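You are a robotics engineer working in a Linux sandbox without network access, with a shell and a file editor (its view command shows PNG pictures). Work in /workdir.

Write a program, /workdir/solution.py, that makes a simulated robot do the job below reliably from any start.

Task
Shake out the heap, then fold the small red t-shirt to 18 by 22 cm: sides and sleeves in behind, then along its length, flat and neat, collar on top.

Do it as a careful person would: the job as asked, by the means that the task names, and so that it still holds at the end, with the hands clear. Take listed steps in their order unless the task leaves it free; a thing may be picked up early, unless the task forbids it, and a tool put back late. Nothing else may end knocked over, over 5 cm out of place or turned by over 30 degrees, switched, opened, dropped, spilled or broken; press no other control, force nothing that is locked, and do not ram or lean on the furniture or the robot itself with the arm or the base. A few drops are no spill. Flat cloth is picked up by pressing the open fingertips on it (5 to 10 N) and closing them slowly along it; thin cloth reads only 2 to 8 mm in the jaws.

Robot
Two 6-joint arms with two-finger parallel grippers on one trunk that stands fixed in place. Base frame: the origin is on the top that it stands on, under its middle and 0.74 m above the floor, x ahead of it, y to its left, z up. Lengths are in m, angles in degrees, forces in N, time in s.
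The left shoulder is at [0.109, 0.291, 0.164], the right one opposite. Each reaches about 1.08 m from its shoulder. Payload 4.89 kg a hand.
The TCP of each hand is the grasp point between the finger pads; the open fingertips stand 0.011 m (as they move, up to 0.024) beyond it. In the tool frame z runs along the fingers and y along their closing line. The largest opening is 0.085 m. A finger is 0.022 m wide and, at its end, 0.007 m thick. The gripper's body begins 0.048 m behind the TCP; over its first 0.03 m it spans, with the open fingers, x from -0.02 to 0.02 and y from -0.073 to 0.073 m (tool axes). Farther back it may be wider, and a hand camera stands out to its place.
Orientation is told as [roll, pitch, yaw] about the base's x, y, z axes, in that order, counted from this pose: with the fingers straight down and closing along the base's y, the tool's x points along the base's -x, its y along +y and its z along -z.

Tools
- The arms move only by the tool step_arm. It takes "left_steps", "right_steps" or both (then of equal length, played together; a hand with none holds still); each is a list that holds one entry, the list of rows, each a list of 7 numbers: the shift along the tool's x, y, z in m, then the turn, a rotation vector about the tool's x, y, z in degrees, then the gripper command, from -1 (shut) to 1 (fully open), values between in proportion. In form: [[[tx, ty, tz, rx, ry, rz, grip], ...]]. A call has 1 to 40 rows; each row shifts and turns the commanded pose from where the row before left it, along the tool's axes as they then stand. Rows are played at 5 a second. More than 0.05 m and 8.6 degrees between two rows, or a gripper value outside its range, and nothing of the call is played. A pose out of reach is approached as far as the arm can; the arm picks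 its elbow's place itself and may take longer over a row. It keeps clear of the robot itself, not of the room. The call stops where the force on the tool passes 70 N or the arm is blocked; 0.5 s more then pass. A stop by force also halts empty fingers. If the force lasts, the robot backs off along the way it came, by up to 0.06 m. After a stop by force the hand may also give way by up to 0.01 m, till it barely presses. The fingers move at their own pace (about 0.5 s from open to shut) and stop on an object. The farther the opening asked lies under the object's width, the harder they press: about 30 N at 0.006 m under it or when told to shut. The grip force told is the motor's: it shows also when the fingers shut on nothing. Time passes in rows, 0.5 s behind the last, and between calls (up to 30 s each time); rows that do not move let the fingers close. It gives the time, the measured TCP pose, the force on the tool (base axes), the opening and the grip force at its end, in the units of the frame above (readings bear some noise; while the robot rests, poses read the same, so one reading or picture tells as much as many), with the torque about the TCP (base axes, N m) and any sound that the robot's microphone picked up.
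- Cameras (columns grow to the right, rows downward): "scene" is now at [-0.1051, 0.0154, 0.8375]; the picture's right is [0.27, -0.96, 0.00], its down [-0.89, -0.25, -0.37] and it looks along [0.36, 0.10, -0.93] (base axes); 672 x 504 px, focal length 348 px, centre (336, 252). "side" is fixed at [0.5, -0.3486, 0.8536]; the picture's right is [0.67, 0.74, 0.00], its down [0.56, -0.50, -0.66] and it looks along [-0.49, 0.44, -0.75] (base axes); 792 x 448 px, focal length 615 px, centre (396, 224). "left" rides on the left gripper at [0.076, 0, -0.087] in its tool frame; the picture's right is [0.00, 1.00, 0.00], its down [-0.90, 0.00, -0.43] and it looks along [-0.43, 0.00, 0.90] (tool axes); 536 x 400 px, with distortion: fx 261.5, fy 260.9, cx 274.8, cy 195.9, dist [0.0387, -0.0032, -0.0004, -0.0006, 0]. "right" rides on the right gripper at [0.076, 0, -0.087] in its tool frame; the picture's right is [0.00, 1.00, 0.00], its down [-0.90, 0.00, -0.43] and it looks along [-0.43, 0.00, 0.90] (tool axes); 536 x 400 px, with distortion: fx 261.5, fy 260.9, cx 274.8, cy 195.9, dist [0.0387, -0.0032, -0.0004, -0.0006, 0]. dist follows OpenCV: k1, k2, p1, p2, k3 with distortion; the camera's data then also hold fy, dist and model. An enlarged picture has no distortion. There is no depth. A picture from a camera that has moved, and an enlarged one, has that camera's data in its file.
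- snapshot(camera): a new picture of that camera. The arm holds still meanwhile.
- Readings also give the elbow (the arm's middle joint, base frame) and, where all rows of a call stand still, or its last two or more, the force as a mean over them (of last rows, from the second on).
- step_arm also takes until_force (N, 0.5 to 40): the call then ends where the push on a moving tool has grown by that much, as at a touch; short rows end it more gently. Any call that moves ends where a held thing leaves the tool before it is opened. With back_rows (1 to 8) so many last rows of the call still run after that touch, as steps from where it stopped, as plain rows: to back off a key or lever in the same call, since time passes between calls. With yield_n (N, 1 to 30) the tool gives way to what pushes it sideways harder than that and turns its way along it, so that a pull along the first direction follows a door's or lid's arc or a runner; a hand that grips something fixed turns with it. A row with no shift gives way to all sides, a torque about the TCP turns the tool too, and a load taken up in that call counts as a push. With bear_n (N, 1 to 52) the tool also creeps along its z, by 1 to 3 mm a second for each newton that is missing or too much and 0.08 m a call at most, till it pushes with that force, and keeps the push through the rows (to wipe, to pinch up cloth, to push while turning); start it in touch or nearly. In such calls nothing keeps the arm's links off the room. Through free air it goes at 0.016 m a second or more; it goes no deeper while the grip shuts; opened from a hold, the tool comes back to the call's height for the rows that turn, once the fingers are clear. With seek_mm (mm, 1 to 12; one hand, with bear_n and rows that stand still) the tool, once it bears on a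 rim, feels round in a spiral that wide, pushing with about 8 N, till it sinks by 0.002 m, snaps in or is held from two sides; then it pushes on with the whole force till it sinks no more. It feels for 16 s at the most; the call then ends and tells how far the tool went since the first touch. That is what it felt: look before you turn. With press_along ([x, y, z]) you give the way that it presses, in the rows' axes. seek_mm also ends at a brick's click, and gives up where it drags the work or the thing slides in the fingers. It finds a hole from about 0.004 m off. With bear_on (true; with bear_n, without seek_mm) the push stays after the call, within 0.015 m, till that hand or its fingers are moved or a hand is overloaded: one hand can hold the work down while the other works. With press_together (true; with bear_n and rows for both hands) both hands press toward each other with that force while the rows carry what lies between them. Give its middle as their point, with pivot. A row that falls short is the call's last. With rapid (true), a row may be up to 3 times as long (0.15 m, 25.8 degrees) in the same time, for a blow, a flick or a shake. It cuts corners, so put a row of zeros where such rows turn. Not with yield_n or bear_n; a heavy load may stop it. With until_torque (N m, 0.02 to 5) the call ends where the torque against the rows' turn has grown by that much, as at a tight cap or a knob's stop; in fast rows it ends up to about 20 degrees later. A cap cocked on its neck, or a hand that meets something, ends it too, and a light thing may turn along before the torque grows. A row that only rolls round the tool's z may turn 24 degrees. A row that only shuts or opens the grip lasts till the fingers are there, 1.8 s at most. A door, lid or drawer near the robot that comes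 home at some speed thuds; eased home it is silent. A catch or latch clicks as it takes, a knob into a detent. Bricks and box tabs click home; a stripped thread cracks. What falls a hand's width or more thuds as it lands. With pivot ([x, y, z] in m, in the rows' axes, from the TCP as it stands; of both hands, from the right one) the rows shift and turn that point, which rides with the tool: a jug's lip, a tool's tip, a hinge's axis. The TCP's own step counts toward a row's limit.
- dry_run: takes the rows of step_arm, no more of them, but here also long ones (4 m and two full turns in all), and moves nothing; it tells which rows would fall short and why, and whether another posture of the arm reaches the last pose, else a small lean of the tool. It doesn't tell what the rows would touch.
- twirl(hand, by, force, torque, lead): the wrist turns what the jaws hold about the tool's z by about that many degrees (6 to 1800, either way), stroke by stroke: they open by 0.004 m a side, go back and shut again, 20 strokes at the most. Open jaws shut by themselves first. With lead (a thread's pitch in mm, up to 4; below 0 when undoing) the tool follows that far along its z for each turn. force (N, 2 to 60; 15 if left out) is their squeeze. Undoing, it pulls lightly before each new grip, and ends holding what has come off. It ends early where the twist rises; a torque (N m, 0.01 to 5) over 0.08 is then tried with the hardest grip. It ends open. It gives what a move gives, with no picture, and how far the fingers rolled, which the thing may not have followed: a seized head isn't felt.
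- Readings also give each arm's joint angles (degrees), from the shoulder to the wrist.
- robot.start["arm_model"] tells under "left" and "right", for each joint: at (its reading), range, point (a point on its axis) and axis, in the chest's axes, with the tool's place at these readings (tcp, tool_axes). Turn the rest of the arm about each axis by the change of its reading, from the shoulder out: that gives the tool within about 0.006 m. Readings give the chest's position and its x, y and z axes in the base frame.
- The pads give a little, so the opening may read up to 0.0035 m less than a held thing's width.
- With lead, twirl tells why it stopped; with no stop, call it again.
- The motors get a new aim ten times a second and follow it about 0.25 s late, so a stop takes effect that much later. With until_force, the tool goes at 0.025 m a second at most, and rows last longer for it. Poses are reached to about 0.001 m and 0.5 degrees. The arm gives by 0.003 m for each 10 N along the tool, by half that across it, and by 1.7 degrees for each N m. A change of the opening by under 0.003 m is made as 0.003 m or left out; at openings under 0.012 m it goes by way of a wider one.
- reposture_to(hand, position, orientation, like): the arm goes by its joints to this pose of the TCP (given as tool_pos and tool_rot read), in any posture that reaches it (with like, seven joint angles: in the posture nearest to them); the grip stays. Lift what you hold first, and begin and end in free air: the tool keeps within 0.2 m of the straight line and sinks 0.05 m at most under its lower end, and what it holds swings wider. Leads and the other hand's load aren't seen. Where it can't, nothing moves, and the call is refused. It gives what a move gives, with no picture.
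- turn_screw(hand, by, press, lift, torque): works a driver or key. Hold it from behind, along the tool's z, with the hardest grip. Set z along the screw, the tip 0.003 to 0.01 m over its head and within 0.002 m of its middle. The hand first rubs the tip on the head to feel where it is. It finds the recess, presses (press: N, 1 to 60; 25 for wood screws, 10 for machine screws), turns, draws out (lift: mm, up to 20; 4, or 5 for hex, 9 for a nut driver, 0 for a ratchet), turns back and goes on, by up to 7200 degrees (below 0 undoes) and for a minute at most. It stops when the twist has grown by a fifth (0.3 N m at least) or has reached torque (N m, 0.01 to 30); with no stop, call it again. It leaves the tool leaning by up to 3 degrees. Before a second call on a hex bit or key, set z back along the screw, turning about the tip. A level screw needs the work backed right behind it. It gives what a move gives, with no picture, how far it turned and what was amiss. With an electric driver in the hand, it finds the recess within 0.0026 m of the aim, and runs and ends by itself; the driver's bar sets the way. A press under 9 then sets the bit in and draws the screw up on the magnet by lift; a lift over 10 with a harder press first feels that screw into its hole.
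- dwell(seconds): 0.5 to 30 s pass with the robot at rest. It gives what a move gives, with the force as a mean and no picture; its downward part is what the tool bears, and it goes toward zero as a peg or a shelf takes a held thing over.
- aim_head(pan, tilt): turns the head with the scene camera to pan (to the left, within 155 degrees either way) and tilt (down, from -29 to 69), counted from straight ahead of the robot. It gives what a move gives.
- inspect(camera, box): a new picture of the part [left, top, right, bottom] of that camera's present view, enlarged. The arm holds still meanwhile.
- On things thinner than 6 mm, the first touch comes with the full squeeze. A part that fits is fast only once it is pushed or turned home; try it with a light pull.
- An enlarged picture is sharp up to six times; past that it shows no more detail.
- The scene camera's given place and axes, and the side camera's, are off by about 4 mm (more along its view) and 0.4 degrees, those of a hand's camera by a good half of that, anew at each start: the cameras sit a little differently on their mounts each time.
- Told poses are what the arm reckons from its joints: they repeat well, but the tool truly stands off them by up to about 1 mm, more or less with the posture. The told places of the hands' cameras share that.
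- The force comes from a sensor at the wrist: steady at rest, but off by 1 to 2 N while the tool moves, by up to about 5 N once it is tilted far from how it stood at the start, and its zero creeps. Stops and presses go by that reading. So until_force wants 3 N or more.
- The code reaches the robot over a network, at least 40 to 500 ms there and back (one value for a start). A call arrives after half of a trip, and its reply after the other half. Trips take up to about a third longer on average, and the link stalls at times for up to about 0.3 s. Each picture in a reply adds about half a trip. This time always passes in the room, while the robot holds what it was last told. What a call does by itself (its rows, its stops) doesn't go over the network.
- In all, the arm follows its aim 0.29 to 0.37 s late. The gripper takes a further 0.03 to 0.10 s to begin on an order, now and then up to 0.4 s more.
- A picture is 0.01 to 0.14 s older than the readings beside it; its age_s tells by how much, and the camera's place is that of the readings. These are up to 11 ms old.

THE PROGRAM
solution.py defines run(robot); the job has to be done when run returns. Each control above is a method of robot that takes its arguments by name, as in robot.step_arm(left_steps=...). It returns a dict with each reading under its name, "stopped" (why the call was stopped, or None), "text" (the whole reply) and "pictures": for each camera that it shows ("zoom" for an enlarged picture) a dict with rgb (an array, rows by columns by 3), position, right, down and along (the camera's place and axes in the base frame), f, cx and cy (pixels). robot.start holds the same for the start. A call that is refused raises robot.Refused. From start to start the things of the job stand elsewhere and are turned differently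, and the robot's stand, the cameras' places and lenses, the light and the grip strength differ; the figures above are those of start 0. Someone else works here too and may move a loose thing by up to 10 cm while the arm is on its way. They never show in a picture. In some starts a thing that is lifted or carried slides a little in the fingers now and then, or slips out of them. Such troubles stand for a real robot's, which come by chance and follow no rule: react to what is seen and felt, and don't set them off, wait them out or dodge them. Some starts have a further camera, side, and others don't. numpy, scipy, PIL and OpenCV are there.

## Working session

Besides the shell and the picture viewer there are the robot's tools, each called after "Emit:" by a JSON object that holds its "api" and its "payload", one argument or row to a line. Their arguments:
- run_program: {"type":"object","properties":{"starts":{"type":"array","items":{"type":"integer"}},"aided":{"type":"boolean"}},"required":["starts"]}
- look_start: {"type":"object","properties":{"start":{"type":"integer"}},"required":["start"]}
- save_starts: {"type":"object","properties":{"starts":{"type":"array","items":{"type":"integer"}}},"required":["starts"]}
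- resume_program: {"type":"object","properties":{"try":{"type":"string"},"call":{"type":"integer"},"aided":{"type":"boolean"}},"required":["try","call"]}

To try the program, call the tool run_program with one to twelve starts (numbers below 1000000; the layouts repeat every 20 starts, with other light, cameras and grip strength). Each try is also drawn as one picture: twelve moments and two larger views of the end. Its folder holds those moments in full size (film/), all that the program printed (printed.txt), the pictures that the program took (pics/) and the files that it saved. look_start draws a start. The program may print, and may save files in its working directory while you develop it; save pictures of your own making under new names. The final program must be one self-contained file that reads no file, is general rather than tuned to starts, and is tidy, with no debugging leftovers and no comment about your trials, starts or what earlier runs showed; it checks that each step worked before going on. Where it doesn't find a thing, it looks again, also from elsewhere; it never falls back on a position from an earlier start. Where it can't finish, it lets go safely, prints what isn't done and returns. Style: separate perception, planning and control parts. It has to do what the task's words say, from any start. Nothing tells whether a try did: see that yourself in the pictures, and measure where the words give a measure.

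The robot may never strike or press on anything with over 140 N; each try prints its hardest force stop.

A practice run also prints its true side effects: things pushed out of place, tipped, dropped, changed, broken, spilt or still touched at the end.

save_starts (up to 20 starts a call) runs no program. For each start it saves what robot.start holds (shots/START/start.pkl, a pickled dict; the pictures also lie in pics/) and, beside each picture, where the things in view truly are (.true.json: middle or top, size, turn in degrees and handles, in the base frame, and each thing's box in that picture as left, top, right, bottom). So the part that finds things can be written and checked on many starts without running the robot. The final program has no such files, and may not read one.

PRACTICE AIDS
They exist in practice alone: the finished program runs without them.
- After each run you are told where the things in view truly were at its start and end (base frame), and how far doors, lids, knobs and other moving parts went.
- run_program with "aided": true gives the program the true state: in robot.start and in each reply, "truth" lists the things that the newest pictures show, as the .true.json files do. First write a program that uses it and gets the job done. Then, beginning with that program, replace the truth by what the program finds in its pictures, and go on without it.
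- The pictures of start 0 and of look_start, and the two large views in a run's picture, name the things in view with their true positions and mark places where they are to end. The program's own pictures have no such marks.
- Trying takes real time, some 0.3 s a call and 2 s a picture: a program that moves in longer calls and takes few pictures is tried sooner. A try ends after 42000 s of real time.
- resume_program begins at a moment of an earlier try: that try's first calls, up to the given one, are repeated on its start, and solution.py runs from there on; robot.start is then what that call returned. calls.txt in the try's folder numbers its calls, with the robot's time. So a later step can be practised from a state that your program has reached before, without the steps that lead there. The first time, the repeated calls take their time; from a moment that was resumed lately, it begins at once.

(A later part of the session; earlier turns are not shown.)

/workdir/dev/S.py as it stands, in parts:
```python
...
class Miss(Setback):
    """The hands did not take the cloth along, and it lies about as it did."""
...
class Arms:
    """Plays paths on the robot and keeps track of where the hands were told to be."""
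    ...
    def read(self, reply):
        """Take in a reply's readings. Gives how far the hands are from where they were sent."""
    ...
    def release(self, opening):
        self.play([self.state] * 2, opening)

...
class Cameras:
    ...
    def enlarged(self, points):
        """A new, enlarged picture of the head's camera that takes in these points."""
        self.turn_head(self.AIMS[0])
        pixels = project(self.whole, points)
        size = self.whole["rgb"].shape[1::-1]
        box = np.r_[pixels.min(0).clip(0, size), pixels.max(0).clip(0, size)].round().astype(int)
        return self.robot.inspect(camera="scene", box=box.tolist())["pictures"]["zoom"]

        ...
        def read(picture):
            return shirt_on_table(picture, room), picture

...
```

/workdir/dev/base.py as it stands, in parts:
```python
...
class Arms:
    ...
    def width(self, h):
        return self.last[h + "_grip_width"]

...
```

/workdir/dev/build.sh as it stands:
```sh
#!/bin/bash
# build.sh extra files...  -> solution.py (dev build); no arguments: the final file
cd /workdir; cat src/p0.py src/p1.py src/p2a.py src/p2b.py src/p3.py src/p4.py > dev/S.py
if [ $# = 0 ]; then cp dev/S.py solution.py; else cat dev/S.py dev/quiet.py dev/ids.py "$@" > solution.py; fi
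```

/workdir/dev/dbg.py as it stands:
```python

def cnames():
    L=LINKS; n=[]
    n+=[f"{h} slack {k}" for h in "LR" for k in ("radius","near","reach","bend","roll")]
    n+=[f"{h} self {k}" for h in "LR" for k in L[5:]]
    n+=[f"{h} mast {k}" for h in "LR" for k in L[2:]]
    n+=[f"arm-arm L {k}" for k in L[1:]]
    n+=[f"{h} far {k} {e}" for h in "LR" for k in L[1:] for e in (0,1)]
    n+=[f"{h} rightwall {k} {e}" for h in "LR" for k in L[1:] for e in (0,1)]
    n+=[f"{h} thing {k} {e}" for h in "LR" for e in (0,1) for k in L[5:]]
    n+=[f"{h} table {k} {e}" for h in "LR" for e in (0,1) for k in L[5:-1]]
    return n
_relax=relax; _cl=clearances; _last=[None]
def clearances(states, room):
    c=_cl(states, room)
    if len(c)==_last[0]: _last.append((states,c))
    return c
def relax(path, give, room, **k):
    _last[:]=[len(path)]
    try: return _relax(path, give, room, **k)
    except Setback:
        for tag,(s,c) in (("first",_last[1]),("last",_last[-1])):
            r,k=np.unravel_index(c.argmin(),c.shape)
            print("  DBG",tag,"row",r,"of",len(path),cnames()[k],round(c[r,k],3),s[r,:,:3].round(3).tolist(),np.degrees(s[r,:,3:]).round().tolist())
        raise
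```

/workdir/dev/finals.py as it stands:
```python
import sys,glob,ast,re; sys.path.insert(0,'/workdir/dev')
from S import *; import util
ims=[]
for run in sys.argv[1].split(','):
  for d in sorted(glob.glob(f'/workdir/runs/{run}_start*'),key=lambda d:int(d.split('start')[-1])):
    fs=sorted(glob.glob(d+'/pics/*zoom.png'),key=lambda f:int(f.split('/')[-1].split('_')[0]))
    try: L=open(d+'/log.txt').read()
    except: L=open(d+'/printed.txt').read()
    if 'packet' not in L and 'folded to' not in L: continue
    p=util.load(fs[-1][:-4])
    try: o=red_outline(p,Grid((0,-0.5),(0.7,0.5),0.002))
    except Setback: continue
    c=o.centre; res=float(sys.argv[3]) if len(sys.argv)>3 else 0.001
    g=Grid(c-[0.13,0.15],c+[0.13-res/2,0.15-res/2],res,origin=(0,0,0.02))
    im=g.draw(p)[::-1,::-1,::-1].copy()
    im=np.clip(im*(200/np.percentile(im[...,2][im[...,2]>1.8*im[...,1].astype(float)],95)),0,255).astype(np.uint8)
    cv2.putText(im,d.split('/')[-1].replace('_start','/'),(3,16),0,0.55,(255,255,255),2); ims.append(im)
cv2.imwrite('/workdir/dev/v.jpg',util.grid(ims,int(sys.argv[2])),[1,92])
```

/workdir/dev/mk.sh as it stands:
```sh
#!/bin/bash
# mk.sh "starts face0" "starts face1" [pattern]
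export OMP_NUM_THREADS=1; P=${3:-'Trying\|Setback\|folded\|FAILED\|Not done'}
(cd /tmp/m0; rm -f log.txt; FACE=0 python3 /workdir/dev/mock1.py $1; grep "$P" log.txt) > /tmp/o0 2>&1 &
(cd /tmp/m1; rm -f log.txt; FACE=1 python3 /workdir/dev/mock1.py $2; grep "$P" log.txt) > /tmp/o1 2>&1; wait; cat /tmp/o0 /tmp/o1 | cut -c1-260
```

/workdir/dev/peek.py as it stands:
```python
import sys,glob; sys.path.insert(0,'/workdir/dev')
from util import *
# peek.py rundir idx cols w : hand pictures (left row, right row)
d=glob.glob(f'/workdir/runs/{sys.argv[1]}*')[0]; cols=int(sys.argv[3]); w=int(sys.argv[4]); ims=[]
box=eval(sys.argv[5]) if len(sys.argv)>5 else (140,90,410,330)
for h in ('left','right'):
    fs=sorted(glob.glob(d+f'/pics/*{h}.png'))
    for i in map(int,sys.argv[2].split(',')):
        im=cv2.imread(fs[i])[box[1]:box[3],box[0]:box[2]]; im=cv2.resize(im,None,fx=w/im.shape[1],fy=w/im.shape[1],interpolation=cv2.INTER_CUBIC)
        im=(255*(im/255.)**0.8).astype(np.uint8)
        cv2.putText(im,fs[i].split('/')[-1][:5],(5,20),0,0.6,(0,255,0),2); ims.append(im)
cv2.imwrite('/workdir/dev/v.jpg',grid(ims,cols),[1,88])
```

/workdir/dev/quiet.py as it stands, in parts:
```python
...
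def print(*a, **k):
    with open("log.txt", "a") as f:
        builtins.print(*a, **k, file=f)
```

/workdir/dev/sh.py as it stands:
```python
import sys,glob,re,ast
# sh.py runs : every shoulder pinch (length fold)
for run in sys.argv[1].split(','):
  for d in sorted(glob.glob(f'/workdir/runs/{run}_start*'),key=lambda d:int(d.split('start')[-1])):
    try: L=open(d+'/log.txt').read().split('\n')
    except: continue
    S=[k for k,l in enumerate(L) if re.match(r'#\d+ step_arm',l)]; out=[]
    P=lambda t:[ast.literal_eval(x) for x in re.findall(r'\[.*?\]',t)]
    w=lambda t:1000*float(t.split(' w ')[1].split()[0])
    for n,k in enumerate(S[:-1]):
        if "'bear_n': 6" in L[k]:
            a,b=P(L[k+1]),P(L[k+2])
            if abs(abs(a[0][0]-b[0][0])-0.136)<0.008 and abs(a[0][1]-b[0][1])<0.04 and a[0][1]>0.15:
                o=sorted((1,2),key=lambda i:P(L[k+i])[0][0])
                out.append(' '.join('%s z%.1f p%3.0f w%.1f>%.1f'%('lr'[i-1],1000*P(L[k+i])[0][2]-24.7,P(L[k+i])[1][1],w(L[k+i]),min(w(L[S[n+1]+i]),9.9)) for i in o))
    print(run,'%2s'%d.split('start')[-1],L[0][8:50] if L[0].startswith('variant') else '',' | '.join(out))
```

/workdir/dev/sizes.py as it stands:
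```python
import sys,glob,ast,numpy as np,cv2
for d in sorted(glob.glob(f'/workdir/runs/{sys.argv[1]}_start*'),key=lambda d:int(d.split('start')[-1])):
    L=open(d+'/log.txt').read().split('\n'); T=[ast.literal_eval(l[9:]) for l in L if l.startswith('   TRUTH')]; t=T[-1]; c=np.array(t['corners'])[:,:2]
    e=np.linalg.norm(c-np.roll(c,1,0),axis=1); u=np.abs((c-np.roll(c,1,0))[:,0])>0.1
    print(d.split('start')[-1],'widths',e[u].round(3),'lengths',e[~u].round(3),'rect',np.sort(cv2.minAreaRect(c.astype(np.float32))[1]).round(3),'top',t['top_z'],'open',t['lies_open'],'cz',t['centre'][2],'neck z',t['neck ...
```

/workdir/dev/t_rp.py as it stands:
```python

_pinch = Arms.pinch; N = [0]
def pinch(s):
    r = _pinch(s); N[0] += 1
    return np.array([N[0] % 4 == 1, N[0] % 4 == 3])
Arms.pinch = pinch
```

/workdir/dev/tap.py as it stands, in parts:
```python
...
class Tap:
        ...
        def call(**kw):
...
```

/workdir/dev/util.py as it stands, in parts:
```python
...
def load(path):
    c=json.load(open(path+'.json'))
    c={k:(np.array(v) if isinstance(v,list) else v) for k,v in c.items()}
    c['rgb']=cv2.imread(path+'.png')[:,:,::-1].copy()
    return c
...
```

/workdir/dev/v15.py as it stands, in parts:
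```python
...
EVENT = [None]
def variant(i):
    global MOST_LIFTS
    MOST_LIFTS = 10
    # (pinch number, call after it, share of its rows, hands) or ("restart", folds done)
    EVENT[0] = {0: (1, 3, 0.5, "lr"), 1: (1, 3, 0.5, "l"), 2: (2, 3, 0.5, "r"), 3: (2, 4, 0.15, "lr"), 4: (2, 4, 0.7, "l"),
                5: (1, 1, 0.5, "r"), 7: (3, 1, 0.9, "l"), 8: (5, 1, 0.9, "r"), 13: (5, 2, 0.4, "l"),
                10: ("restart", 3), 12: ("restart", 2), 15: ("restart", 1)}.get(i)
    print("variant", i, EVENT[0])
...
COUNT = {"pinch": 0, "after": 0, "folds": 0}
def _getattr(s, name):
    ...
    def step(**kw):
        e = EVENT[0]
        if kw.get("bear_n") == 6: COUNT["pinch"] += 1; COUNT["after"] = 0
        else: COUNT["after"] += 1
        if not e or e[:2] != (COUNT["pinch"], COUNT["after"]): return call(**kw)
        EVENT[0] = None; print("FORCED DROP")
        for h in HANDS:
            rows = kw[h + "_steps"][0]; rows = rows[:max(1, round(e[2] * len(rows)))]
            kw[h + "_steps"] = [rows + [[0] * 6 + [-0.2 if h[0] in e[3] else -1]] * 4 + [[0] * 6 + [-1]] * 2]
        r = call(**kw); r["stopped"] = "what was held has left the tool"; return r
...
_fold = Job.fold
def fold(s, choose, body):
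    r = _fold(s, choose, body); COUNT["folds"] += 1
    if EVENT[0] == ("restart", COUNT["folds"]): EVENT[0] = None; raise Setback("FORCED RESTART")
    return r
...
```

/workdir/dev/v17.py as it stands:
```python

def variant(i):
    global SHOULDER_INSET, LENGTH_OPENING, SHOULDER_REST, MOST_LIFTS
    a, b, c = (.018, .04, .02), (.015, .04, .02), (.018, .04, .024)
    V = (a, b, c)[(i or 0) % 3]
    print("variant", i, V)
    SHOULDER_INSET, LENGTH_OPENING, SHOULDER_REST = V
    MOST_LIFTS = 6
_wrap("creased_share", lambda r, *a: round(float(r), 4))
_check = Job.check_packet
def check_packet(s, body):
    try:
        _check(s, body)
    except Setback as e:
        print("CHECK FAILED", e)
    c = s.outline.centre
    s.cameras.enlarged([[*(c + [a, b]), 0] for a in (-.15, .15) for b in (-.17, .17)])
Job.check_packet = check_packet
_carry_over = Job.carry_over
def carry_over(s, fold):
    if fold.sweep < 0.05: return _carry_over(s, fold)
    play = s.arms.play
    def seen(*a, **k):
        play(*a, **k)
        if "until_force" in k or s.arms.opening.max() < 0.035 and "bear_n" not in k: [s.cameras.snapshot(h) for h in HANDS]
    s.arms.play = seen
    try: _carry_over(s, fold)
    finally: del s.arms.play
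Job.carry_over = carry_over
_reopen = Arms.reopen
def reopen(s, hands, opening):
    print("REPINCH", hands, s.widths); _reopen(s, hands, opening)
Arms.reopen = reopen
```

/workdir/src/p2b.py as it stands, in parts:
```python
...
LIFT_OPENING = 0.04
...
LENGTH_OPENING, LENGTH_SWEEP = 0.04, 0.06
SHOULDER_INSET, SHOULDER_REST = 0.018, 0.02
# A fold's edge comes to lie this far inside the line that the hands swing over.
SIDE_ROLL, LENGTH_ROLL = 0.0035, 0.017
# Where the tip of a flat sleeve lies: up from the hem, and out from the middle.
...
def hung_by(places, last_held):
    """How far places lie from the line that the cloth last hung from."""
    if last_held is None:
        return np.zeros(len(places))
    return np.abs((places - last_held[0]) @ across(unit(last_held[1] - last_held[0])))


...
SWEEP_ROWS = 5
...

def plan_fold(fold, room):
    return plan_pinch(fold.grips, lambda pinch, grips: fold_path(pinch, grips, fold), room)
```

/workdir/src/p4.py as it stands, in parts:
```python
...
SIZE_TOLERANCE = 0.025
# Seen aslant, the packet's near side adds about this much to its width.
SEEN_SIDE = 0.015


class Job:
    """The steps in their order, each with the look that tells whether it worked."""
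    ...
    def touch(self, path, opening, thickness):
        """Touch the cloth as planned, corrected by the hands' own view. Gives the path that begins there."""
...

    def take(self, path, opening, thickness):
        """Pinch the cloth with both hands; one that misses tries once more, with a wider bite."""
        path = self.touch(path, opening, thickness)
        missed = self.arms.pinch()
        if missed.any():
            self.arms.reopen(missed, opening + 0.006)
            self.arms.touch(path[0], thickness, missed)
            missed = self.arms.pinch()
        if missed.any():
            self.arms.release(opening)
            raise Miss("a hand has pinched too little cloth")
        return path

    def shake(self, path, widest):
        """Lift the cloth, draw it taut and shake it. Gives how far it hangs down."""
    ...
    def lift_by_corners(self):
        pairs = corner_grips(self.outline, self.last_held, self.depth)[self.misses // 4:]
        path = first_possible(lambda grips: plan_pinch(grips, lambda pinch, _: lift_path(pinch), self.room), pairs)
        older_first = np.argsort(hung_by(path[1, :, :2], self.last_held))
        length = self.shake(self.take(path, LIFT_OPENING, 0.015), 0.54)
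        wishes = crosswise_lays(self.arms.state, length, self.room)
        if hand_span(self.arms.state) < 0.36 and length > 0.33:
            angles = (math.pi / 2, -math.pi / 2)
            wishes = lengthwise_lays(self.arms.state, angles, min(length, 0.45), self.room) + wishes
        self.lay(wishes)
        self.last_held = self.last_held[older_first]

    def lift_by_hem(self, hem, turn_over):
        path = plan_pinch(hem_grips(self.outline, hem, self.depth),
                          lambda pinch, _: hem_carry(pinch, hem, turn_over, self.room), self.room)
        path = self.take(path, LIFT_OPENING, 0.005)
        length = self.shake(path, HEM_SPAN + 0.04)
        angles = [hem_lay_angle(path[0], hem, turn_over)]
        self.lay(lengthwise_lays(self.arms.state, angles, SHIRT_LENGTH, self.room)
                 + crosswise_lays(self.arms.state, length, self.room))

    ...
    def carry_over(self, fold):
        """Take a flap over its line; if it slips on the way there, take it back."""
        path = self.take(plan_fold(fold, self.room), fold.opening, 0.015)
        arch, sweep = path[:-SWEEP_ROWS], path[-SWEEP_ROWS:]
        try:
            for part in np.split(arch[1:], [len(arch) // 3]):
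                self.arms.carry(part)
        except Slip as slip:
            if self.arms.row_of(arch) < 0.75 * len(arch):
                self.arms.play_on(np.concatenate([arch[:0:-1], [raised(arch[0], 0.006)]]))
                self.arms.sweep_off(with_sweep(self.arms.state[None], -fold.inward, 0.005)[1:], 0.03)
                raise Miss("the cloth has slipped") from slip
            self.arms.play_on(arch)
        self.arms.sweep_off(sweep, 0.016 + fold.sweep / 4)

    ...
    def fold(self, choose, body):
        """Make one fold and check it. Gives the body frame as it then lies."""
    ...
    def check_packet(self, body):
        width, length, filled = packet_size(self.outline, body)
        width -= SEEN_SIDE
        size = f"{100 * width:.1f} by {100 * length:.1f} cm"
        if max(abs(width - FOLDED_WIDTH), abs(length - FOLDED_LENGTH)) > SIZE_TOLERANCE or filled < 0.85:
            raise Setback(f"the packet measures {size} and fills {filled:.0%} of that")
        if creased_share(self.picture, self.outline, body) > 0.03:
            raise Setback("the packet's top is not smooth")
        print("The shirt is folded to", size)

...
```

Emit:
{"api": "run_program", "payload": {
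  "starts": [32,33,34,35,36,37,38,39,40,41,42,43],
  "aided": true
}}

```text
start 32: the program ran to its end; ended at 201 s after 97 calls; force stops 0; side effects: none; picture: runs/022_start32/film.png
truly, at the start (base frame, m): small red t-shirt middle [0.238, 0.07, 0.032], its own corners (two of the hem, then the upper outer ends) [[0.159, 0.066, 0.001], [0.231, 0.075, 0.001], [0.287, -0.028, 0.001], [0.183, 0.147, 0.001]], the middle of its top edge [0.322, 0.048, 0.005], 20% lying open; welcome sign middle [0.617, -0.114, 0.025], turned -90.0 degrees
truly, at the end (base frame, m): small red t-shirt middle [0.354, -0.086, 0.013], its own corners (two of the hem, then the upper outer ends) [[0.366, -0.191, 0.014], [0.324, -0.2, 0.017], [0.409, -0.075, 0.02], [0.365, -0.118, 0.005]], the middle of its top edge [0.341, -0.171, 0.033], 27% lying open; ironing basket middle [0.51, -0.402, 0.045], turned -1.0 degrees; welcome sign middle [0.617, -0.114, 0.025], turned -90.0 degrees

start 33: the program ran to its end; ended at 175 s after 88 calls; force stops 0; side effects: none; picture: runs/022_start33/film.png
truly, at the start (base frame, m): small red t-shirt middle [0.188, 0.07, 0.032], its own corners (two of the hem, then the upper outer ends) [[0.109, 0.066, 0.001], [0.181, 0.075, 0.001], [0.237, -0.028, 0.001], [0.133, 0.147, 0.001]], the middle of its top edge [0.272, 0.048, 0.005], 20% lying open; welcome sign middle [0.567, -0.114, 0.025], turned -90.0 degrees; ironing basket middle [0.467, -0.411, 0.045], turned 0.0 degrees
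truly, at the end (base frame, m): small red t-shirt middle [0.33, -0.078, 0.014], its own corners (two of the hem, then the upper outer ends) [[0.375, -0.187, 0.021], [0.32, -0.188, 0.015], [0.365, -0.081, 0.02], [0.374, -0.06, 0.01]], the middle of its top edge [0.34, -0.177, 0.018], 26% lying open; ironing basket middle [0.467, -0.411, 0.045], turned 0.0 degrees; welcome sign middle [0.567, -0.114, 0.025], turned -90.0 degrees

start 34: the program ran to its end; ended at 230 s after 112 calls; force stops 0; side effects: none; picture: runs/022_start34/film.png
truly, at the start (base frame, m): small red t-shirt middle [0.182, 0.002, 0.032], its own corners (two of the hem, then the upper outer ends) [[0.261, 0.006, 0.001], [0.189, -0.003, 0.001], [0.133, 0.1, 0.001], [0.237, -0.075, 0.001]], the middle of its top edge [0.098, 0.024, 0.005], 20% lying open; welcome sign middle [0.567, -0.164, 0.025], turned -90.0 degrees; ironing basket middle [0.425, -0.457, 0.045], turned -3.0 degrees
truly, at the end (base frame, m): small red t-shirt middle [0.304, -0.1, 0.014], its own corners (two of the hem, then the upper outer ends) [[0.313, -0.208, 0.021], [0.258, -0.198, 0.008], [0.354, -0.111, 0.014], [0.305, -0.086, 0.015]], the middle of its top edge [0.294, -0.178, 0.034], 27% lying open; ironing basket middle [0.425, -0.457, 0.045], turned -3.0 degrees; welcome sign middle [0.567, -0.164, 0.025], turned -90.0 degrees

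start 35: the program ran to its end; ended at 180 s after 101 calls; force stops 0; side effects: none; picture: runs/022_start35/film.png
truly, at the start (base frame, m): small red t-shirt middle [0.238, 0.07, 0.032], its own corners (two of the hem, then the upper outer ends) [[0.159, 0.066, 0.001], [0.231, 0.075, 0.001], [0.287, -0.028, 0.001], [0.183, 0.147, 0.001]], the middle of its top edge [0.322, 0.048, 0.005], 20% lying open; welcome sign middle [0.617, -0.114, 0.025], turned -90.0 degrees
truly, at the end (base frame, m): small red t-shirt middle [0.362, -0.077, 0.013], its own corners (two of the hem, then the upper outer ends) [[0.379, -0.171, 0.008], [0.341, -0.171, 0.015], [0.394, -0.085, 0.018], [0.363, -0.116, 0.007]], the middle of its top edge [0.343, -0.167, 0.033], 26% lying open; ironing basket middle [0.517, -0.405, 0.045], turned -1.0 degrees; welcome sign middle [0.617, -0.114, 0.025], turned -90.0 degrees

start 36: the program ran to its end; ended at 168 s after 88 calls; force stops 0; side effects: none; picture: runs/022_start36/film.png
truly, at the start (base frame, m): small red t-shirt middle [0.238, 0.07, 0.032], its own corners (two of the hem, then the upper outer ends) [[0.159, 0.066, 0.001], [0.231, 0.075, 0.001], [0.287, -0.028, 0.001], [0.183, 0.147, 0.001]], the middle of its top edge [0.322, 0.048, 0.005], 20% lying open; welcome sign middle [0.617, -0.114, 0.025], turned -90.0 degrees; ironing basket middle [0.516, -0.41, 0.045], turned 2.0 degrees
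truly, at the end (base frame, m): small red t-shirt middle [0.358, -0.082, 0.014], its own corners (two of the hem, then the upper outer ends) [[0.381, -0.201, 0.016], [0.328, -0.197, 0.006], [0.403, -0.083, 0.024], [0.378, -0.06, 0.012]], the middle of its top edge [0.366, -0.168, 0.012], 29% lying open; ironing basket middle [0.516, -0.41, 0.045], turned 2.0 degrees; welcome sign middle [0.617, -0.114, 0.025], turned -90.0 degrees

start 37: the program ran to its end; ended at 240 s after 113 calls; force stops 0; side effects: none; picture: runs/022_start37/film.png
truly, at the start (base frame, m): small red t-shirt middle [0.232, 0.052, 0.032], its own corners (two of the hem, then the upper outer ends) [[0.311, 0.056, 0.001], [0.239, 0.047, 0.001], [0.183, 0.15, 0.001], [0.287, -0.025, 0.001]], the middle of its top edge [0.148, 0.074, 0.005], 20% lying open; welcome sign middle [0.617, -0.114, 0.025], turned -90.0 degrees; ironing basket middle [0.515, -0.411, 0.045], turned 0.0 degrees
truly, at the end (base frame, m): small red t-shirt middle [0.355, -0.053, 0.014], its own corners (two of the hem, then the upper outer ends) [[0.389, -0.176, 0.016], [0.337, -0.168, 0.014], [0.402, -0.042, 0.019], [0.365, -0.027, 0.016]], the middle of its top edge [0.356, -0.142, 0.006], 27% lying open; ironing basket middle [0.515, -0.411, 0.045], turned 0.0 degrees; welcome sign middle [0.617, -0.114, 0.025], turned -90.0 degrees

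start 38: the program ran to its end; ended at 195 s after 108 calls; force stops 0; side effects: none; picture: runs/022_start38/film.png
truly, at the start (base frame, m): small red t-shirt middle [0.238, 0.07, 0.032], its own corners (two of the hem, then the upper outer ends) [[0.159, 0.066, 0.001], [0.231, 0.075, 0.001], [0.287, -0.028, 0.001], [0.183, 0.147, 0.001]], the middle of its top edge [0.322, 0.048, 0.005], 20% lying open; welcome sign middle [0.617, -0.114, 0.025], turned -90.0 degrees
truly, at the end (base frame, m): small red t-shirt middle [0.363, -0.074, 0.014], its own corners (two of the hem, then the upper outer ends) [[0.392, -0.163, 0.033], [0.337, -0.168, 0.004], [0.418, -0.084, 0.014], [0.383, -0.082, 0.01]], the middle of its top edge [0.359, -0.165, 0.025], 27% lying open; ironing basket middle [0.475, -0.403, 0.045], turned -2.0 degrees; welcome sign middle [0.617, -0.114, 0.025], turned -90.0 degrees

start 39: the program ran to its end; ended at 235 s after 112 calls; force stops 0; side effects: none; picture: runs/022_start39/film.png
truly, at the start (base frame, m): small red t-shirt middle [0.182, 0.002, 0.032], its own corners (two of the hem, then the upper outer ends) [[0.261, 0.006, 0.001], [0.189, -0.003, 0.001], [0.133, 0.1, 0.001], [0.237, -0.075, 0.001]], the middle of its top edge [0.098, 0.024, 0.005], 20% lying open; welcome sign middle [0.567, -0.164, 0.025], turned -90.0 degrees; ironing basket middle [0.452, -0.457, 0.045], turned 1.0 degrees
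truly, at the end (base frame, m): small red t-shirt middle [0.294, -0.072, 0.015], its own corners (two of the hem, then the upper outer ends) [[0.324, -0.183, 0.011], [0.28, -0.18, 0.013], [0.274, -0.08, 0.013], [0.328, -0.041, 0.019]], the middle of its top edge [0.303, -0.163, 0.01], 26% lying open; ironing basket middle [0.452, -0.457, 0.045], turned 1.0 degrees; welcome sign middle [0.567, -0.164, 0.025], turned -90.0 degrees

start 40: the program ran to its end; ended at 176 s after 96 calls; force stops 0; side effects: none; picture: runs/022_start40/film.png
truly, at the start (base frame, m): small red t-shirt middle [0.188, 0.07, 0.032], its own corners (two of the hem, then the upper outer ends) [[0.109, 0.066, 0.001], [0.181, 0.075, 0.001], [0.237, -0.028, 0.001], [0.133, 0.147, 0.001]], the middle of its top edge [0.272, 0.048, 0.005], 20% lying open; welcome sign middle [0.567, -0.114, 0.025], turned -90.0 degrees
truly, at the end (base frame, m): small red t-shirt middle [0.309, -0.113, 0.014], its own corners (two of the hem, then the upper outer ends) [[0.335, -0.233, 0.011], [0.287, -0.222, 0.01], [0.357, -0.103, 0.021], [0.309, -0.116, 0.012]], the middle of its top edge [0.303, -0.204, 0.013], 28% lying open; ironing basket middle [0.41, -0.398, 0.045], turned -1.0 degrees; welcome sign middle [0.567, -0.114, 0.025], turned -90.0 degrees

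start 41: the program ran to its end; ended at 228 s after 112 calls; force stops 0; side effects: none; picture: runs/022_start41/film.png
truly, at the start (base frame, m): small red t-shirt middle [0.232, 0.052, 0.032], its own corners (two of the hem, then the upper outer ends) [[0.311, 0.056, 0.001], [0.239, 0.047, 0.001], [0.183, 0.15, 0.001], [0.287, -0.025, 0.001]], the middle of its top edge [0.148, 0.074, 0.005], 20% lying open; welcome sign middle [0.617, -0.114, 0.025], turned -90.0 degrees; ironing basket middle [0.473, -0.413, 0.045], turned 2.0 degrees
truly, at the end (base frame, m): small red t-shirt middle [0.355, -0.068, 0.014], its own corners (two of the hem, then the upper outer ends) [[0.398, -0.188, 0.016], [0.334, -0.184, 0.012], [0.36, -0.057, 0.022], [0.328, -0.063, 0.014]], the middle of its top edge [0.352, -0.16, 0.006], 27% lying open; ironing basket middle [0.473, -0.413, 0.045], turned 2.0 degrees; welcome sign middle [0.617, -0.114, 0.025], turned -90.0 degrees

start 42: the program ran to its end; ended at 189 s after 97 calls; force stops 0; side effects: none; picture: runs/022_start42/film.png
truly, at the start (base frame, m): small red t-shirt middle [0.238, 0.07, 0.032], its own corners (two of the hem, then the upper outer ends) [[0.159, 0.066, 0.001], [0.231, 0.075, 0.001], [0.287, -0.028, 0.001], [0.183, 0.147, 0.001]], the middle of its top edge [0.322, 0.048, 0.005], 20% lying open; welcome sign middle [0.617, -0.114, 0.025], turned -90.0 degrees
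truly, at the end (base frame, m): small red t-shirt middle [0.346, -0.065, 0.014], its own corners (two of the hem, then the upper outer ends) [[0.364, -0.187, 0.014], [0.314, -0.188, 0.016], [0.377, -0.044, 0.029], [0.38, -0.073, 0.009]], the middle of its top edge [0.339, -0.157, 0.009], 29% lying open; ironing basket middle [0.454, -0.409, 0.045], turned 0.0 degrees; welcome sign middle [0.617, -0.114, 0.025], turned -90.0 degrees

start 43: the program ran to its end; ended at 240 s after 112 calls; force stops 0; side effects: none; picture: runs/022_start43/film.png
truly, at the start (base frame, m): small red t-shirt middle [0.232, 0.052, 0.032], its own corners (two of the hem, then the upper outer ends) [[0.311, 0.056, 0.001], [0.239, 0.047, 0.001], [0.183, 0.15, 0.001], [0.287, -0.025, 0.001]], the middle of its top edge [0.148, 0.074, 0.005], 20% lying open; welcome sign middle [0.617, -0.114, 0.025], turned -90.0 degrees; ironing basket middle [0.517, -0.411, 0.045], turned 0.0 degrees
truly, at the end (base frame, m): small red t-shirt middle [0.356, -0.067, 0.014], its own corners (two of the hem, then the upper outer ends) [[0.378, -0.189, 0.017], [0.331, -0.179, 0.016], [0.417, -0.062, 0.017], [0.361, -0.041, 0.011]], the middle of its top edge [0.346, -0.136, 0.035], 27% lying open; ironing basket middle [0.517, -0.411, 0.045], turned 0.0 degrees; welcome sign middle [0.617, -0.114, 0.025], turned -90.0 degrees
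```

```bash
cd /workdir; R=$(ls runs | tail -1 | cut -c1-3); echo $R; python3 dev/sh.py $R; python3 dev/sizes.py $R; grep "Trying\|Setback\|FAILED\|Not done\|REPINCH" runs/${R}_*/log.txt | cut -c1-200; python3 dev/finals.py $R 4 0.0008
```

```text
022
022 32 32 (0.018, 0.04, 0.024) l z3.3 p -2 w3.2>3.2 r z4.3 p -2 w3.7>3.7
022 33 33 (0.018, 0.04, 0.02) l z4.0 p -5 w3.2>3.2 r z3.8 p  5 w3.5>3.5
022 34 34 (0.015, 0.04, 0.02) l z3.6 p  1 w3.3>3.3 r z5.3 p 10 w2.7>2.7
022 35 35 (0.018, 0.04, 0.024) l z3.8 p -3 w3.6>3.6 r z4.7 p -2 w0.4>0.4 | l z3.9 p -3 w3.6>3.6 r z4.9 p -2 w7.1>7.1
022 36 36 (0.018, 0.04, 0.02) l z3.9 p -5 w6.7>6.7 r z3.3 p  5 w2.7>2.7
022 37 37 (0.015, 0.04, 0.02) l z3.5 p -2 w3.7>3.7 r z4.4 p  8 w3.1>3.1
022 38 38 (0.018, 0.04, 0.024) l z3.4 p -4 w2.0>2.0 r z4.2 p  5 w0.0>0.0 | l z3.7 p -4 w2.0>2.0 r z4.6 p  5 w3.5>3.5
022 39 39 (0.018, 0.04, 0.02) l z3.9 p  7 w3.2>3.2 r z4.6 p 17 w4.0>4.0
022 40 40 (0.015, 0.04, 0.02) l z3.6 p -4 w2.0>2.0 r z3.5 p  6 w2.4>2.4
022 41 41 (0.018, 0.04, 0.024) l z3.7 p -5 w3.6>3.6 r z4.3 p  5 w4.0>4.0
022 42 42 (0.018, 0.04, 0.02) l z3.8 p -3 w3.6>3.6 r z3.4 p -2 w2.0>2.0
022 43 43 (0.015, 0.04, 0.02) l z3.5 p -4 w3.2>3.2 r z4.5 p  6 w1.9>1.9
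32 widths [0.17  0.176] lengths [0.21  0.208] rect [0.176 0.21 ] top 0.05 open 0.27 cz 0.013 neck z 0.033 ['[0.196, 0.2134, 0.9524] ']
33 widths [0.164 0.182] lengths [0.205 0.207] rect [0.182 0.207] top 0.045 open 0.26 cz 0.014 neck z 0.018 ['[0.1923, 0.221, 0.9408] ']
34 widths [0.18  0.173] lengths [0.213 0.205] rect [0.18  0.213] top 0.049 open 0.27 cz 0.014 neck z 0.034 ['[0.1947, 0.2124, 0.9546]']
35 widths [0.181 0.187] lengths [0.192 0.195] rect [0.187 0.196] top 0.047 open 0.26 cz 0.013 neck z 0.033 ['[0.1978, 0.216, 0.9269] ']
36 widths [0.173 0.186] lengths [0.219 0.222] rect [0.186 0.222] top 0.039 open 0.29 cz 0.014 neck z 0.012 ['[0.1993, 0.2269, 0.9498]']
37 widths [0.178 0.178] lengths [0.209 0.22 ] rect [0.178 0.22 ] top 0.041 open 0.27 cz 0.014 neck z 0.006 ['[0.1906, 0.2247, 0.9532]']
38 widths [0.173 0.177] lengths [0.213 0.211] rect [0.177 0.213] top 0.052 open 0.27 cz 0.014 neck z 0.025 ['[0.1964, 0.2136, 0.9563]']
39 widths [0.177 0.165] lengths [0.204 0.215] rect [0.177 0.215] top 0.045 open 0.26 cz 0.015 neck z 0.01 ['[0.1846, 0.215, 0.9519] ']
40 widths [0.171 0.173] lengths [0.223 0.213] rect [0.173 0.223] top 0.041 open 0.28 cz 0.014 neck z 0.013 ['[0.1976, 0.2229, 0.9567]']
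41 widths [0.18  0.166] lengths [0.208 0.214] rect [0.18  0.214] top 0.041 open 0.27 cz 0.014 neck z 0.006 ['[0.1891, 0.2157, 0.9553]']
42 widths [0.178 0.175] lengths [0.22  0.218] rect [0.178 0.221] top 0.041 open 0.29 cz 0.014 neck z 0.009 ['[0.1935, 0.2269, 0.9628]']
43 widths [0.174 0.177] lengths [0.201 0.217] rect [0.176 0.217] top 0.045 open 0.27 cz 0.014 neck z 0.035 ['[0.1972, 0.2214, 0.9347]']
runs/022_start35/log.txt:REPINCH [False  True] [0.0036 0.0004]
runs/022_start38/log.txt:REPINCH [False  True] [0.002 0.   ]
```

View /workdir/dev/v.jpg

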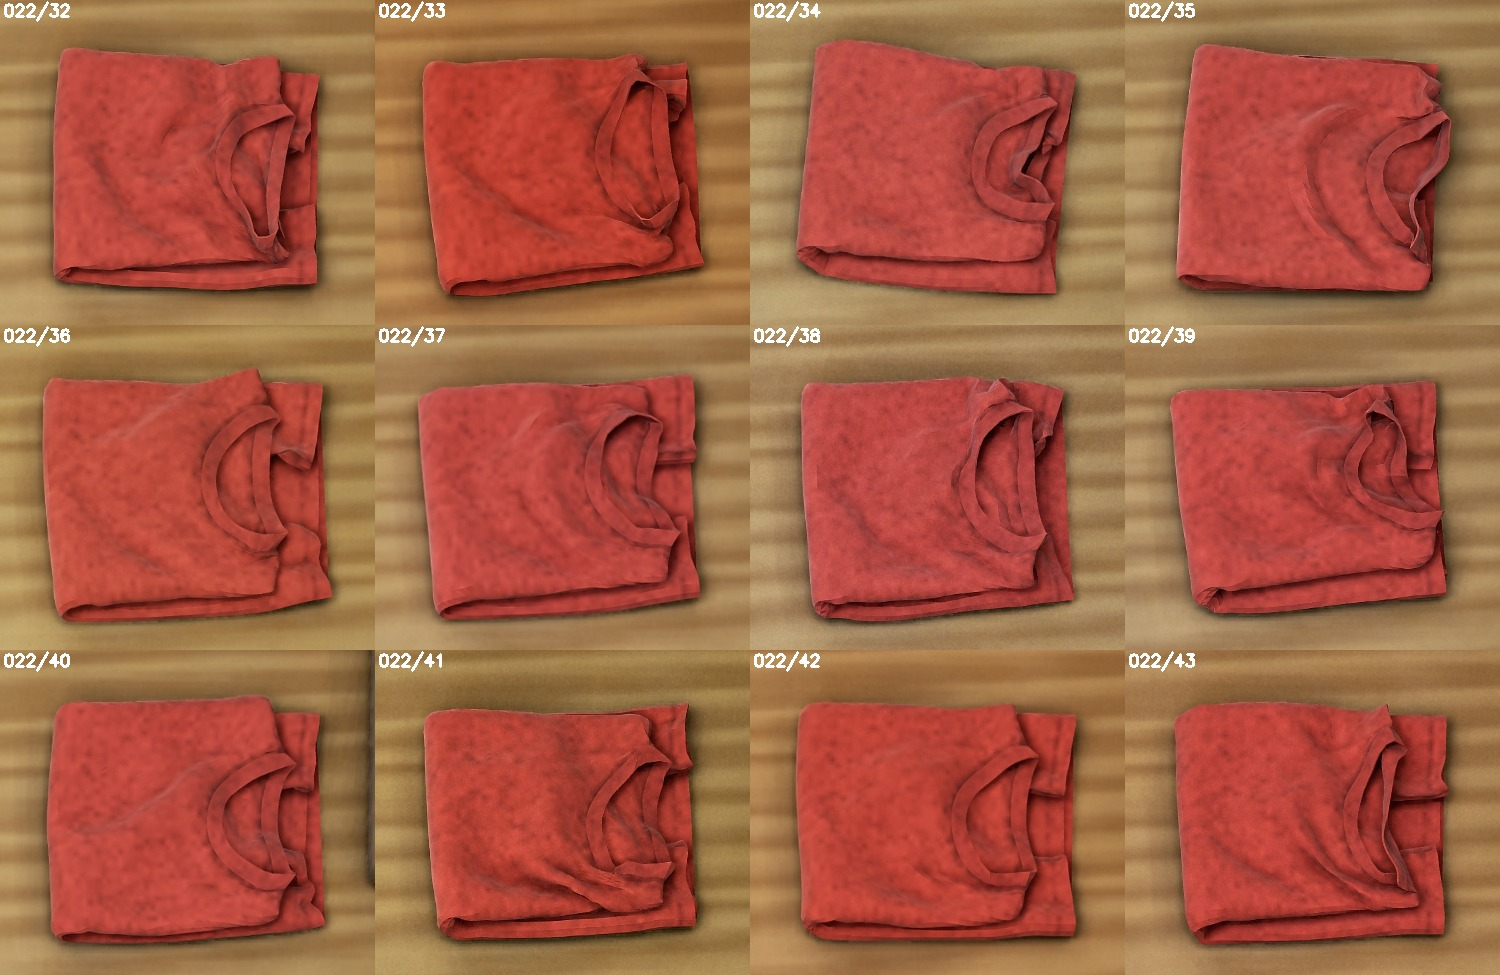

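```bash
cd /workdir; python3 dev/peek.py 022_start35 -10,-9,-8,-7,-4,-3,-2,-1 8 190 "(110,70,440,330)"; grep "TRUTH" runs/022_start35/log.txt | tail -3 | cut -c1-330;  grep "plan_pinch" runs/022_start35/log.txt | tail -1 | cut -c1-250; python3 - <<'E'
import glob,ast,numpy as np
for d in sorted(glob.glob('/workdir/runs/022_*')):
    T=[ast.literal_eval(l[9:]) for l in open(d+'/log.txt') if l.startswith('   TRUTH')]
    a=[t for t in T if t['lies_open']>0.4][-1]; b=T[-1]
    ys=lambda t:np.sort(np.array(t['corners'])[:,1])
    print(d[-2:],'strip',ys(a),'len %.3f'%(a['neck'][1]-ys(a)[:2].mean()),'packet',ys(b),'neck',b['neck'][1],'hem moved %.3f'%(ys(b)[:2].mean()-ys(a)[:2].mean()),'fold-hem0 %.3f'%(ys(b)[2:].mean()-ys(a)[:2].mean()))
E
```

```text
   TRUTH {'centre': [0.358, 0.023, 0.008], 'corners': [[0.436, -0.207, 0.009], [0.449, 0.203, 0.01], [0.277, 0.21, 0.008], [0.269, -0.204, 0.012]], 'top_z': 0.034, 'own_corners': [[0.365, -0.198, 0.013], [0.331, -0.197, 0.016], [0.401, 0.119, 0.007], [0.323, 0.129, 0.013]], 'lies_open': 0.52, 'neck': [0.363, 0.222, 0.002]}
   TRUTH {'centre': [0.362, -0.077, 0.013], 'corners': [[0.449, -0.182, 0.002], [0.462, 0.01, 0.013], [0.276, 0.026, 0.019], [0.268, -0.169, 0.019]], 'top_z': 0.047, 'own_corners': [[0.379, -0.171, 0.008], [0.341, -0.171, 0.015], [0.394, -0.085, 0.018], [0.363, -0.116, 0.007]], 'lies_open': 0.26, 'neck': [0.343, -0.167, 0.033]}
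   TRUTH {'centre': [0.362, -0.077, 0.013], 'corners': [[0.449, -0.182, 0.002], [0.462, 0.01, 0.013], [0.276, 0.026, 0.019], [0.268, -0.169, 0.019]], 'top_z': 0.047, 'own_corners': [[0.379, -0.171, 0.008], [0.341, -0.171, 0.015], [0.394, -0.085, 0.018], [0.363, -0.116, 0.007]], 'lies_open': 0.26, 'neck': [0.343, -0.167, 0.033]}
plan_pinch ([[0.3012, 0.2096], [0.4369, 0.1993]], [[0.0, -3.0, -2.0], [0.0, -3.0, 178.0]], 'end', [[0.287, -0.128, 0.024], [0.423, -0.128, 0.024]], [[0.285, -0.188], [0.421, -0.188]], 'lean', np.float64(11.0)) cpu 1.2
32 strip [-0.214 -0.214  0.199  0.226] len 0.427 packet [-0.205 -0.202  0.003  0.008] neck -0.171 hem moved 0.010 fold-hem0 0.220
33 strip [-0.219 -0.202  0.198  0.208] len 0.424 packet [-0.204 -0.191 -0.001  0.016] neck -0.177 hem moved 0.013 fold-hem0 0.218
34 strip [-0.214 -0.211  0.198  0.213] len 0.421 packet [-0.227 -0.209 -0.015 -0.005] neck -0.178 hem moved -0.006 fold-hem0 0.202
35 strip [-0.207 -0.204  0.203  0.21 ] len 0.427 packet [-0.182 -0.169  0.01   0.026] neck -0.167 hem moved 0.030 fold-hem0 0.223
36 strip [-0.228 -0.216  0.188  0.201] len 0.425 packet [-0.218 -0.21   0.     0.012] neck -0.168 hem moved 0.008 fold-hem0 0.228
37 strip [-0.19  -0.182  0.228  0.23 ] len 0.422 packet [-0.179 -0.172  0.029  0.047] neck -0.142 hem moved 0.011 fold-hem0 0.224
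38 strip [-0.218 -0.207  0.198  0.202] len 0.422 packet [-0.2   -0.19   0.013  0.021] neck -0.165 hem moved 0.017 fold-hem0 0.229
39 strip [-0.207 -0.195  0.215  0.216] len 0.423 packet [-0.193 -0.183  0.011  0.031] neck -0.163 hem moved 0.013 fold-hem0 0.222
40 strip [-0.236 -0.223  0.187  0.19 ] len 0.425 packet [-0.244 -0.237 -0.024 -0.021] neck -0.204 hem moved -0.011 fold-hem0 0.207
41 strip [-0.206 -0.195  0.213  0.214] len 0.420 packet [-0.191 -0.184  0.017  0.029] neck -0.16 hem moved 0.013 fold-hem0 0.224
42 strip [-0.209 -0.208  0.208  0.216] len 0.428 packet [-0.196 -0.195  0.022  0.025] neck -0.157 hem moved 0.013 fold-hem0 0.232
43 strip [-0.205 -0.202  0.214  0.219] len 0.421 packet [-0.187 -0.186  0.015  0.03 ] neck -0.136 hem moved 0.017 fold-hem0 0.226
```

View /workdir/dev/v.jpg

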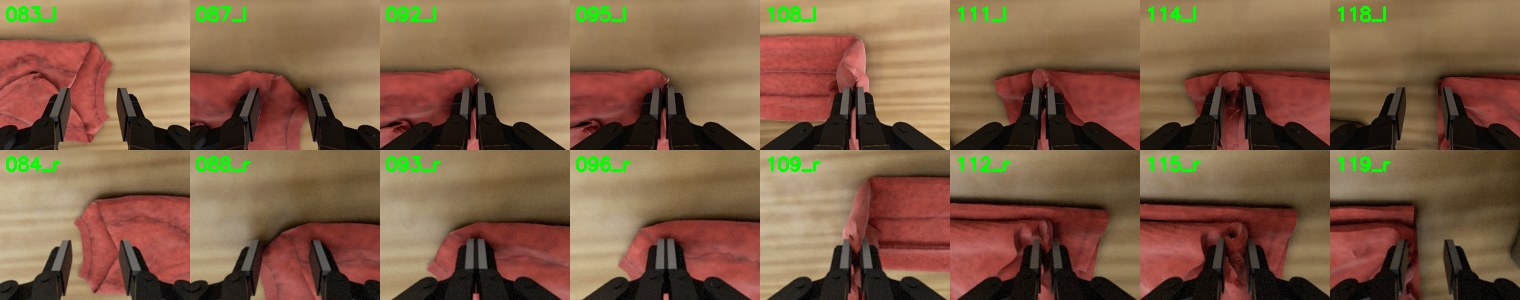

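```bash
cd /workdir; python3 - <<'E'
def sub(f, a, b):
    s=open(f).read(); assert s.count(a)==1,(f,a,s.count(a)); open(f,'w').write(s.replace(a,b))
f='src/p2b.py'
sub(f,"SHOULDER_INSET, SHOULDER_REST = 0.018, 0.02","SHOULDER_INSET, SHOULDER_REST = 0.017, 0.02")
sub(f,"0.0035, 0.017","0.0035, 0.022")
sub(f,'''def plan_fold(fold, room):
''','''def shortened(path, fold):
    """A fold's path after a second pinch, which has gathered as much cloth again."""
    share = np.minimum(np.arange(len(path)) / (len(path) - SWEEP_ROWS - 1), 1)
    return path - share[:, None, None] * np.r_[fold.opening / 2 * fold.inward, 0, 0, 0, 0]


def plan_fold(fold, room):
''')
f='src/p4.py'
sub(f,'''    def take(self, path, opening, thickness):
        """Pinch the cloth with both hands; one that misses tries once more, with a wider bite."""
        path = self.touch(path, opening, thickness)
        missed = self.arms.pinch()
        if missed.any():
            self.arms.reopen(missed, opening + 0.006)
            self.arms.touch(path[0], thickness, missed)
            missed = self.arms.pinch()
        if missed.any():
            self.arms.release(opening)
            raise Miss("a hand has pinched too little cloth")
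        return path
''','''    def take(self, path, opening, thickness):
        """Pinch the cloth with both hands. Gives the path that begins there, and whether one had to try twice."""
        path = self.touch(path, opening, thickness)
        missed = self.arms.pinch()
        if missed.any():
            self.arms.reopen(missed, opening + 0.006)
            self.arms.touch(path[0], thickness, missed)
            if self.arms.pinch().any():
                self.arms.release(opening)
                raise Miss("a hand has pinched too little cloth")
        return path, missed.any()
''')
sub(f,'''        older_first = np.argsort(hung_by(path[1, :, :2], self.last_held))
        length = self.shake(self.take(path, LIFT_OPENING, 0.015), 0.54)
''','''        path, _ = self.take(path, LIFT_OPENING, 0.015)
        older_first = np.argsort(hung_by(path[0, :, :2], self.last_held))
        length = self.shake(path, 0.54)
''')
sub(f,"        path = self.take(path, LIFT_OPENING, 0.005)","        path, _ = self.take(path, LIFT_OPENING, 0.005)")
sub(f,'''        path = self.take(plan_fold(fold, self.room), fold.opening, 0.015)
        arch, sweep = path[:-SWEEP_ROWS], path[-SWEEP_ROWS:]
''','''        path, twice = self.take(plan_fold(fold, self.room), fold.opening, 0.015)
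        arch, sweep = np.split(shortened(path, fold) if twice else path, [-SWEEP_ROWS])
''')
s=open('dev/v15.py').read()
a=s.index("    EVENT[0] = {"); b=s.index('    print("variant"')
s=s[:a]+'''    # calls after a lift's pinch: 1 settle, 2 lift, 3 stretch, 4 shake, 5 lay; after a fold's: 2, 3 arch
    EVENT[0] = {44: (2, 4, 0.5, "r"), 45: (2, 5, 0.7, "l"), 46: (2, 2, 0.6, "l"), 47: (1, 4, 0.5, "l"), 48: (2, 4, 0.5, "lr"), 49: (1, 2, 0.5, "r"),
                50: ("fold", 3, 3, 0.4, "l"), 51: ("fold", 1, 3, 0.3, "r"), 52: ("fold", 2, 3, 0.3, "l"), 53: ("fold", 3, 3, 0.2, "lr"),
                54: ("restart", 3), 55: (2, 5, 0.3, "r")}.get(i, (2, 4, 0.5, "r"))
'''+s[b:]
s=s.replace("MOST_LIFTS = 10","MOST_LIFTS = 9")
s=s.replace('''        if not e or e[:2] != (COUNT["pinch"], COUNT["after"]): return call(**kw)
''','''        if e and e[0] == "fold":
            if not (COUNT.get("folding") and e[1:3] == (COUNT["folds"] + 1, COUNT["after"]) and COUNT["pinch"] > COUNT["folding"]): return call(**kw)
            e = e[1:]
        elif not e or e[:2] != (COUNT["pinch"], COUNT["after"]): return call(**kw)
''')
s=s.replace('''    r = _fold(s, choose, body)''','''    COUNT["folding"] = COUNT["pinch"]
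    r = _fold(s, choose, body)''')
s+='''_reopen = Arms.reopen
def reopen(s, hands, opening):
    print("REPINCH", hands, s.widths); _reopen(s, hands, opening)
Arms.reopen = reopen
_check = Job.check_packet
def check_packet(s, body):
    _check(s, body)
    c = s.outline.centre
    s.cameras.enlarged([[*(c + [a, b]), 0] for a in (-.15, .15) for b in (-.17, .17)])
Job.check_packet = check_packet
'''
open('dev/v18.py','w').write(s)
E
dev/build.sh dev/tap.py dev/dbg.py dev/log.py dev/v17.py dev/t_rp.py; dev/mk.sh "3" "10" 'Trying\|Setback\|folded\|FAILED\|Not done'; dev/build.sh dev/tap.py dev/dbg.py dev/log.py dev/v18.py; dev/mk.sh "44 50 51 54" "45 52 53 55" 'Trying\|Setback\|folded\|FAILED\|Not done\|FORCED\|variant'; python3 - <<'E'
import json
for s in range(44,56):
    t=json.load(open(f'/workdir/shots/{s}/pics/000_scene.true.json'))['things']; print(s,[x['centre'] for x in t if 'shirt' in x['name']])
E
```

```text
== mock 3 clock 193.4
CHECK FAILED the packet measures 17.7 by 25.5 cm and fills 100% of that
== mock 10 clock 230.8
CHECK FAILED the packet measures 17.8 by 25.6 cm and fills 100% of that
== mock 44 clock 364.2
== mock 50 clock 606.8
== mock 51 clock 169.4
== mock 54 clock 600.0
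variant 44 (2, 4, 0.5, 'r')
FORCED DROP
Trying again: what was held has left the tool
Setback: the packet measures 17.0 by 24.6 cm and fills 100% of that
The shirt is folded to 17.0 by 24.5 cm
variant 50 ('fold', 3, 3, 0.4, 'l')
FORCED DROP
Trying again: the cloth has slipped
Setback: the shirt's edge is not where it should be
Setback: the packet measures 17.0 by 24.5 cm and fills 100% of that
Setback: the packet measures 17.0 by 24.5 cm and fills 100% of that
Setback: the packet measures 17.1 by 24.5 cm and fills 100% of that
Not done: fold along the length
variant 51 ('fold', 1, 3, 0.3, 'r')
FORCED DROP
Trying again: the cloth has slipped
The shirt is folded to 17.1 by 24.5 cm
variant 54 ('restart', 3)
Setback: FORCED RESTART
Setback: the packet measures 17.0 by 24.5 cm and fills 100% of that
Setback: the packet measures 17.0 by 24.5 cm and fills 100% of that
The shirt is folded to 17.0 by 24.5 cm
== mock 45 clock 637.8
== mock 52 clock 205.8
== mock 53 clock 339.8
== mock 55 clock 184.0
variant 45 (2, 5, 0.7, 'l')
FORCED DROP
Trying again: what was held has left the tool
Setback: the packet measures 17.1 by 24.6 cm and fills 100% of that
Setback: the packet measures 17.1 by 24.5 cm and fills 100% of that
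Setback: the packet measures 17.3 by 24.7 cm and fills 99% of that
Setback: the packet measures 17.1 by 24.6 cm and fills 100% of that
Not done: fold along the length
variant 52 ('fold', 2, 3, 0.3, 'l')
FORCED DROP
Trying again: the cloth has slipped
The shirt is folded to 17.1 by 24.5 cm
variant 53 ('fold', 3, 3, 0.2, 'lr')
FORCED DROP
Trying again: the cloth has slipped
Setback: the shirt's edge is not where it should be
The shirt is folded to 16.9 by 24.5 cm
variant 55 (2, 5, 0.3, 'r')
FORCED DROP
Trying again: what was held has left the tool
The shirt is folded to 17.0 by 24.5 cm
44 [[0.238, 0.07, 0.032]]
45 [[0.232, 0.052, 0.032]]
46 [[0.182, 0.052, 0.032]]
47 [[0.238, 0.07, 0.032]]
48 [[0.188, 0.07, 0.032]]
49 [[0.232, 0.052, 0.032]]
50 [[0.288, 0.07, 0.032]]
51 [[0.232, 0.052, 0.032]]
52 [[0.238, 0.07, 0.032]]
53 [[0.188, 0.07, 0.032]]
54 [[0.182, 0.002, 0.032]]
55 [[0.238, 0.07, 0.032]]
```

```bash
cd /workdir; python3 - <<'E'
def sub(f, a, b):
    s=open(f).read(); assert s.count(a)==1,(f,a,s.count(a)); open(f,'w').write(s.replace(a,b))
f='src/p4.py'
sub(f,'''# Seen aslant, the packet's near side adds about this much to its width.
SEEN_SIDE = 0.015
''','''# Seen aslant, the packet's height adds about this much to its width and its length.
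SEEN_SIDES = (0.015, 0.005)
''')
sub(f,"        width -= SEEN_SIDE\n","        width, length = width - SEEN_SIDES[0], length - SEEN_SIDES[1]\n")
E
dev/build.sh dev/tap.py dev/dbg.py dev/log.py dev/v18.py; dev/mk.sh "51" "55"
```

```text
== mock 51 clock 169.4
Trying again: the cloth has slipped
The shirt is folded to 17.1 by 24.0 cm
== mock 55 clock 184.0
Trying again: what was held has left the tool
The shirt is folded to 17.0 by 24.0 cm
```

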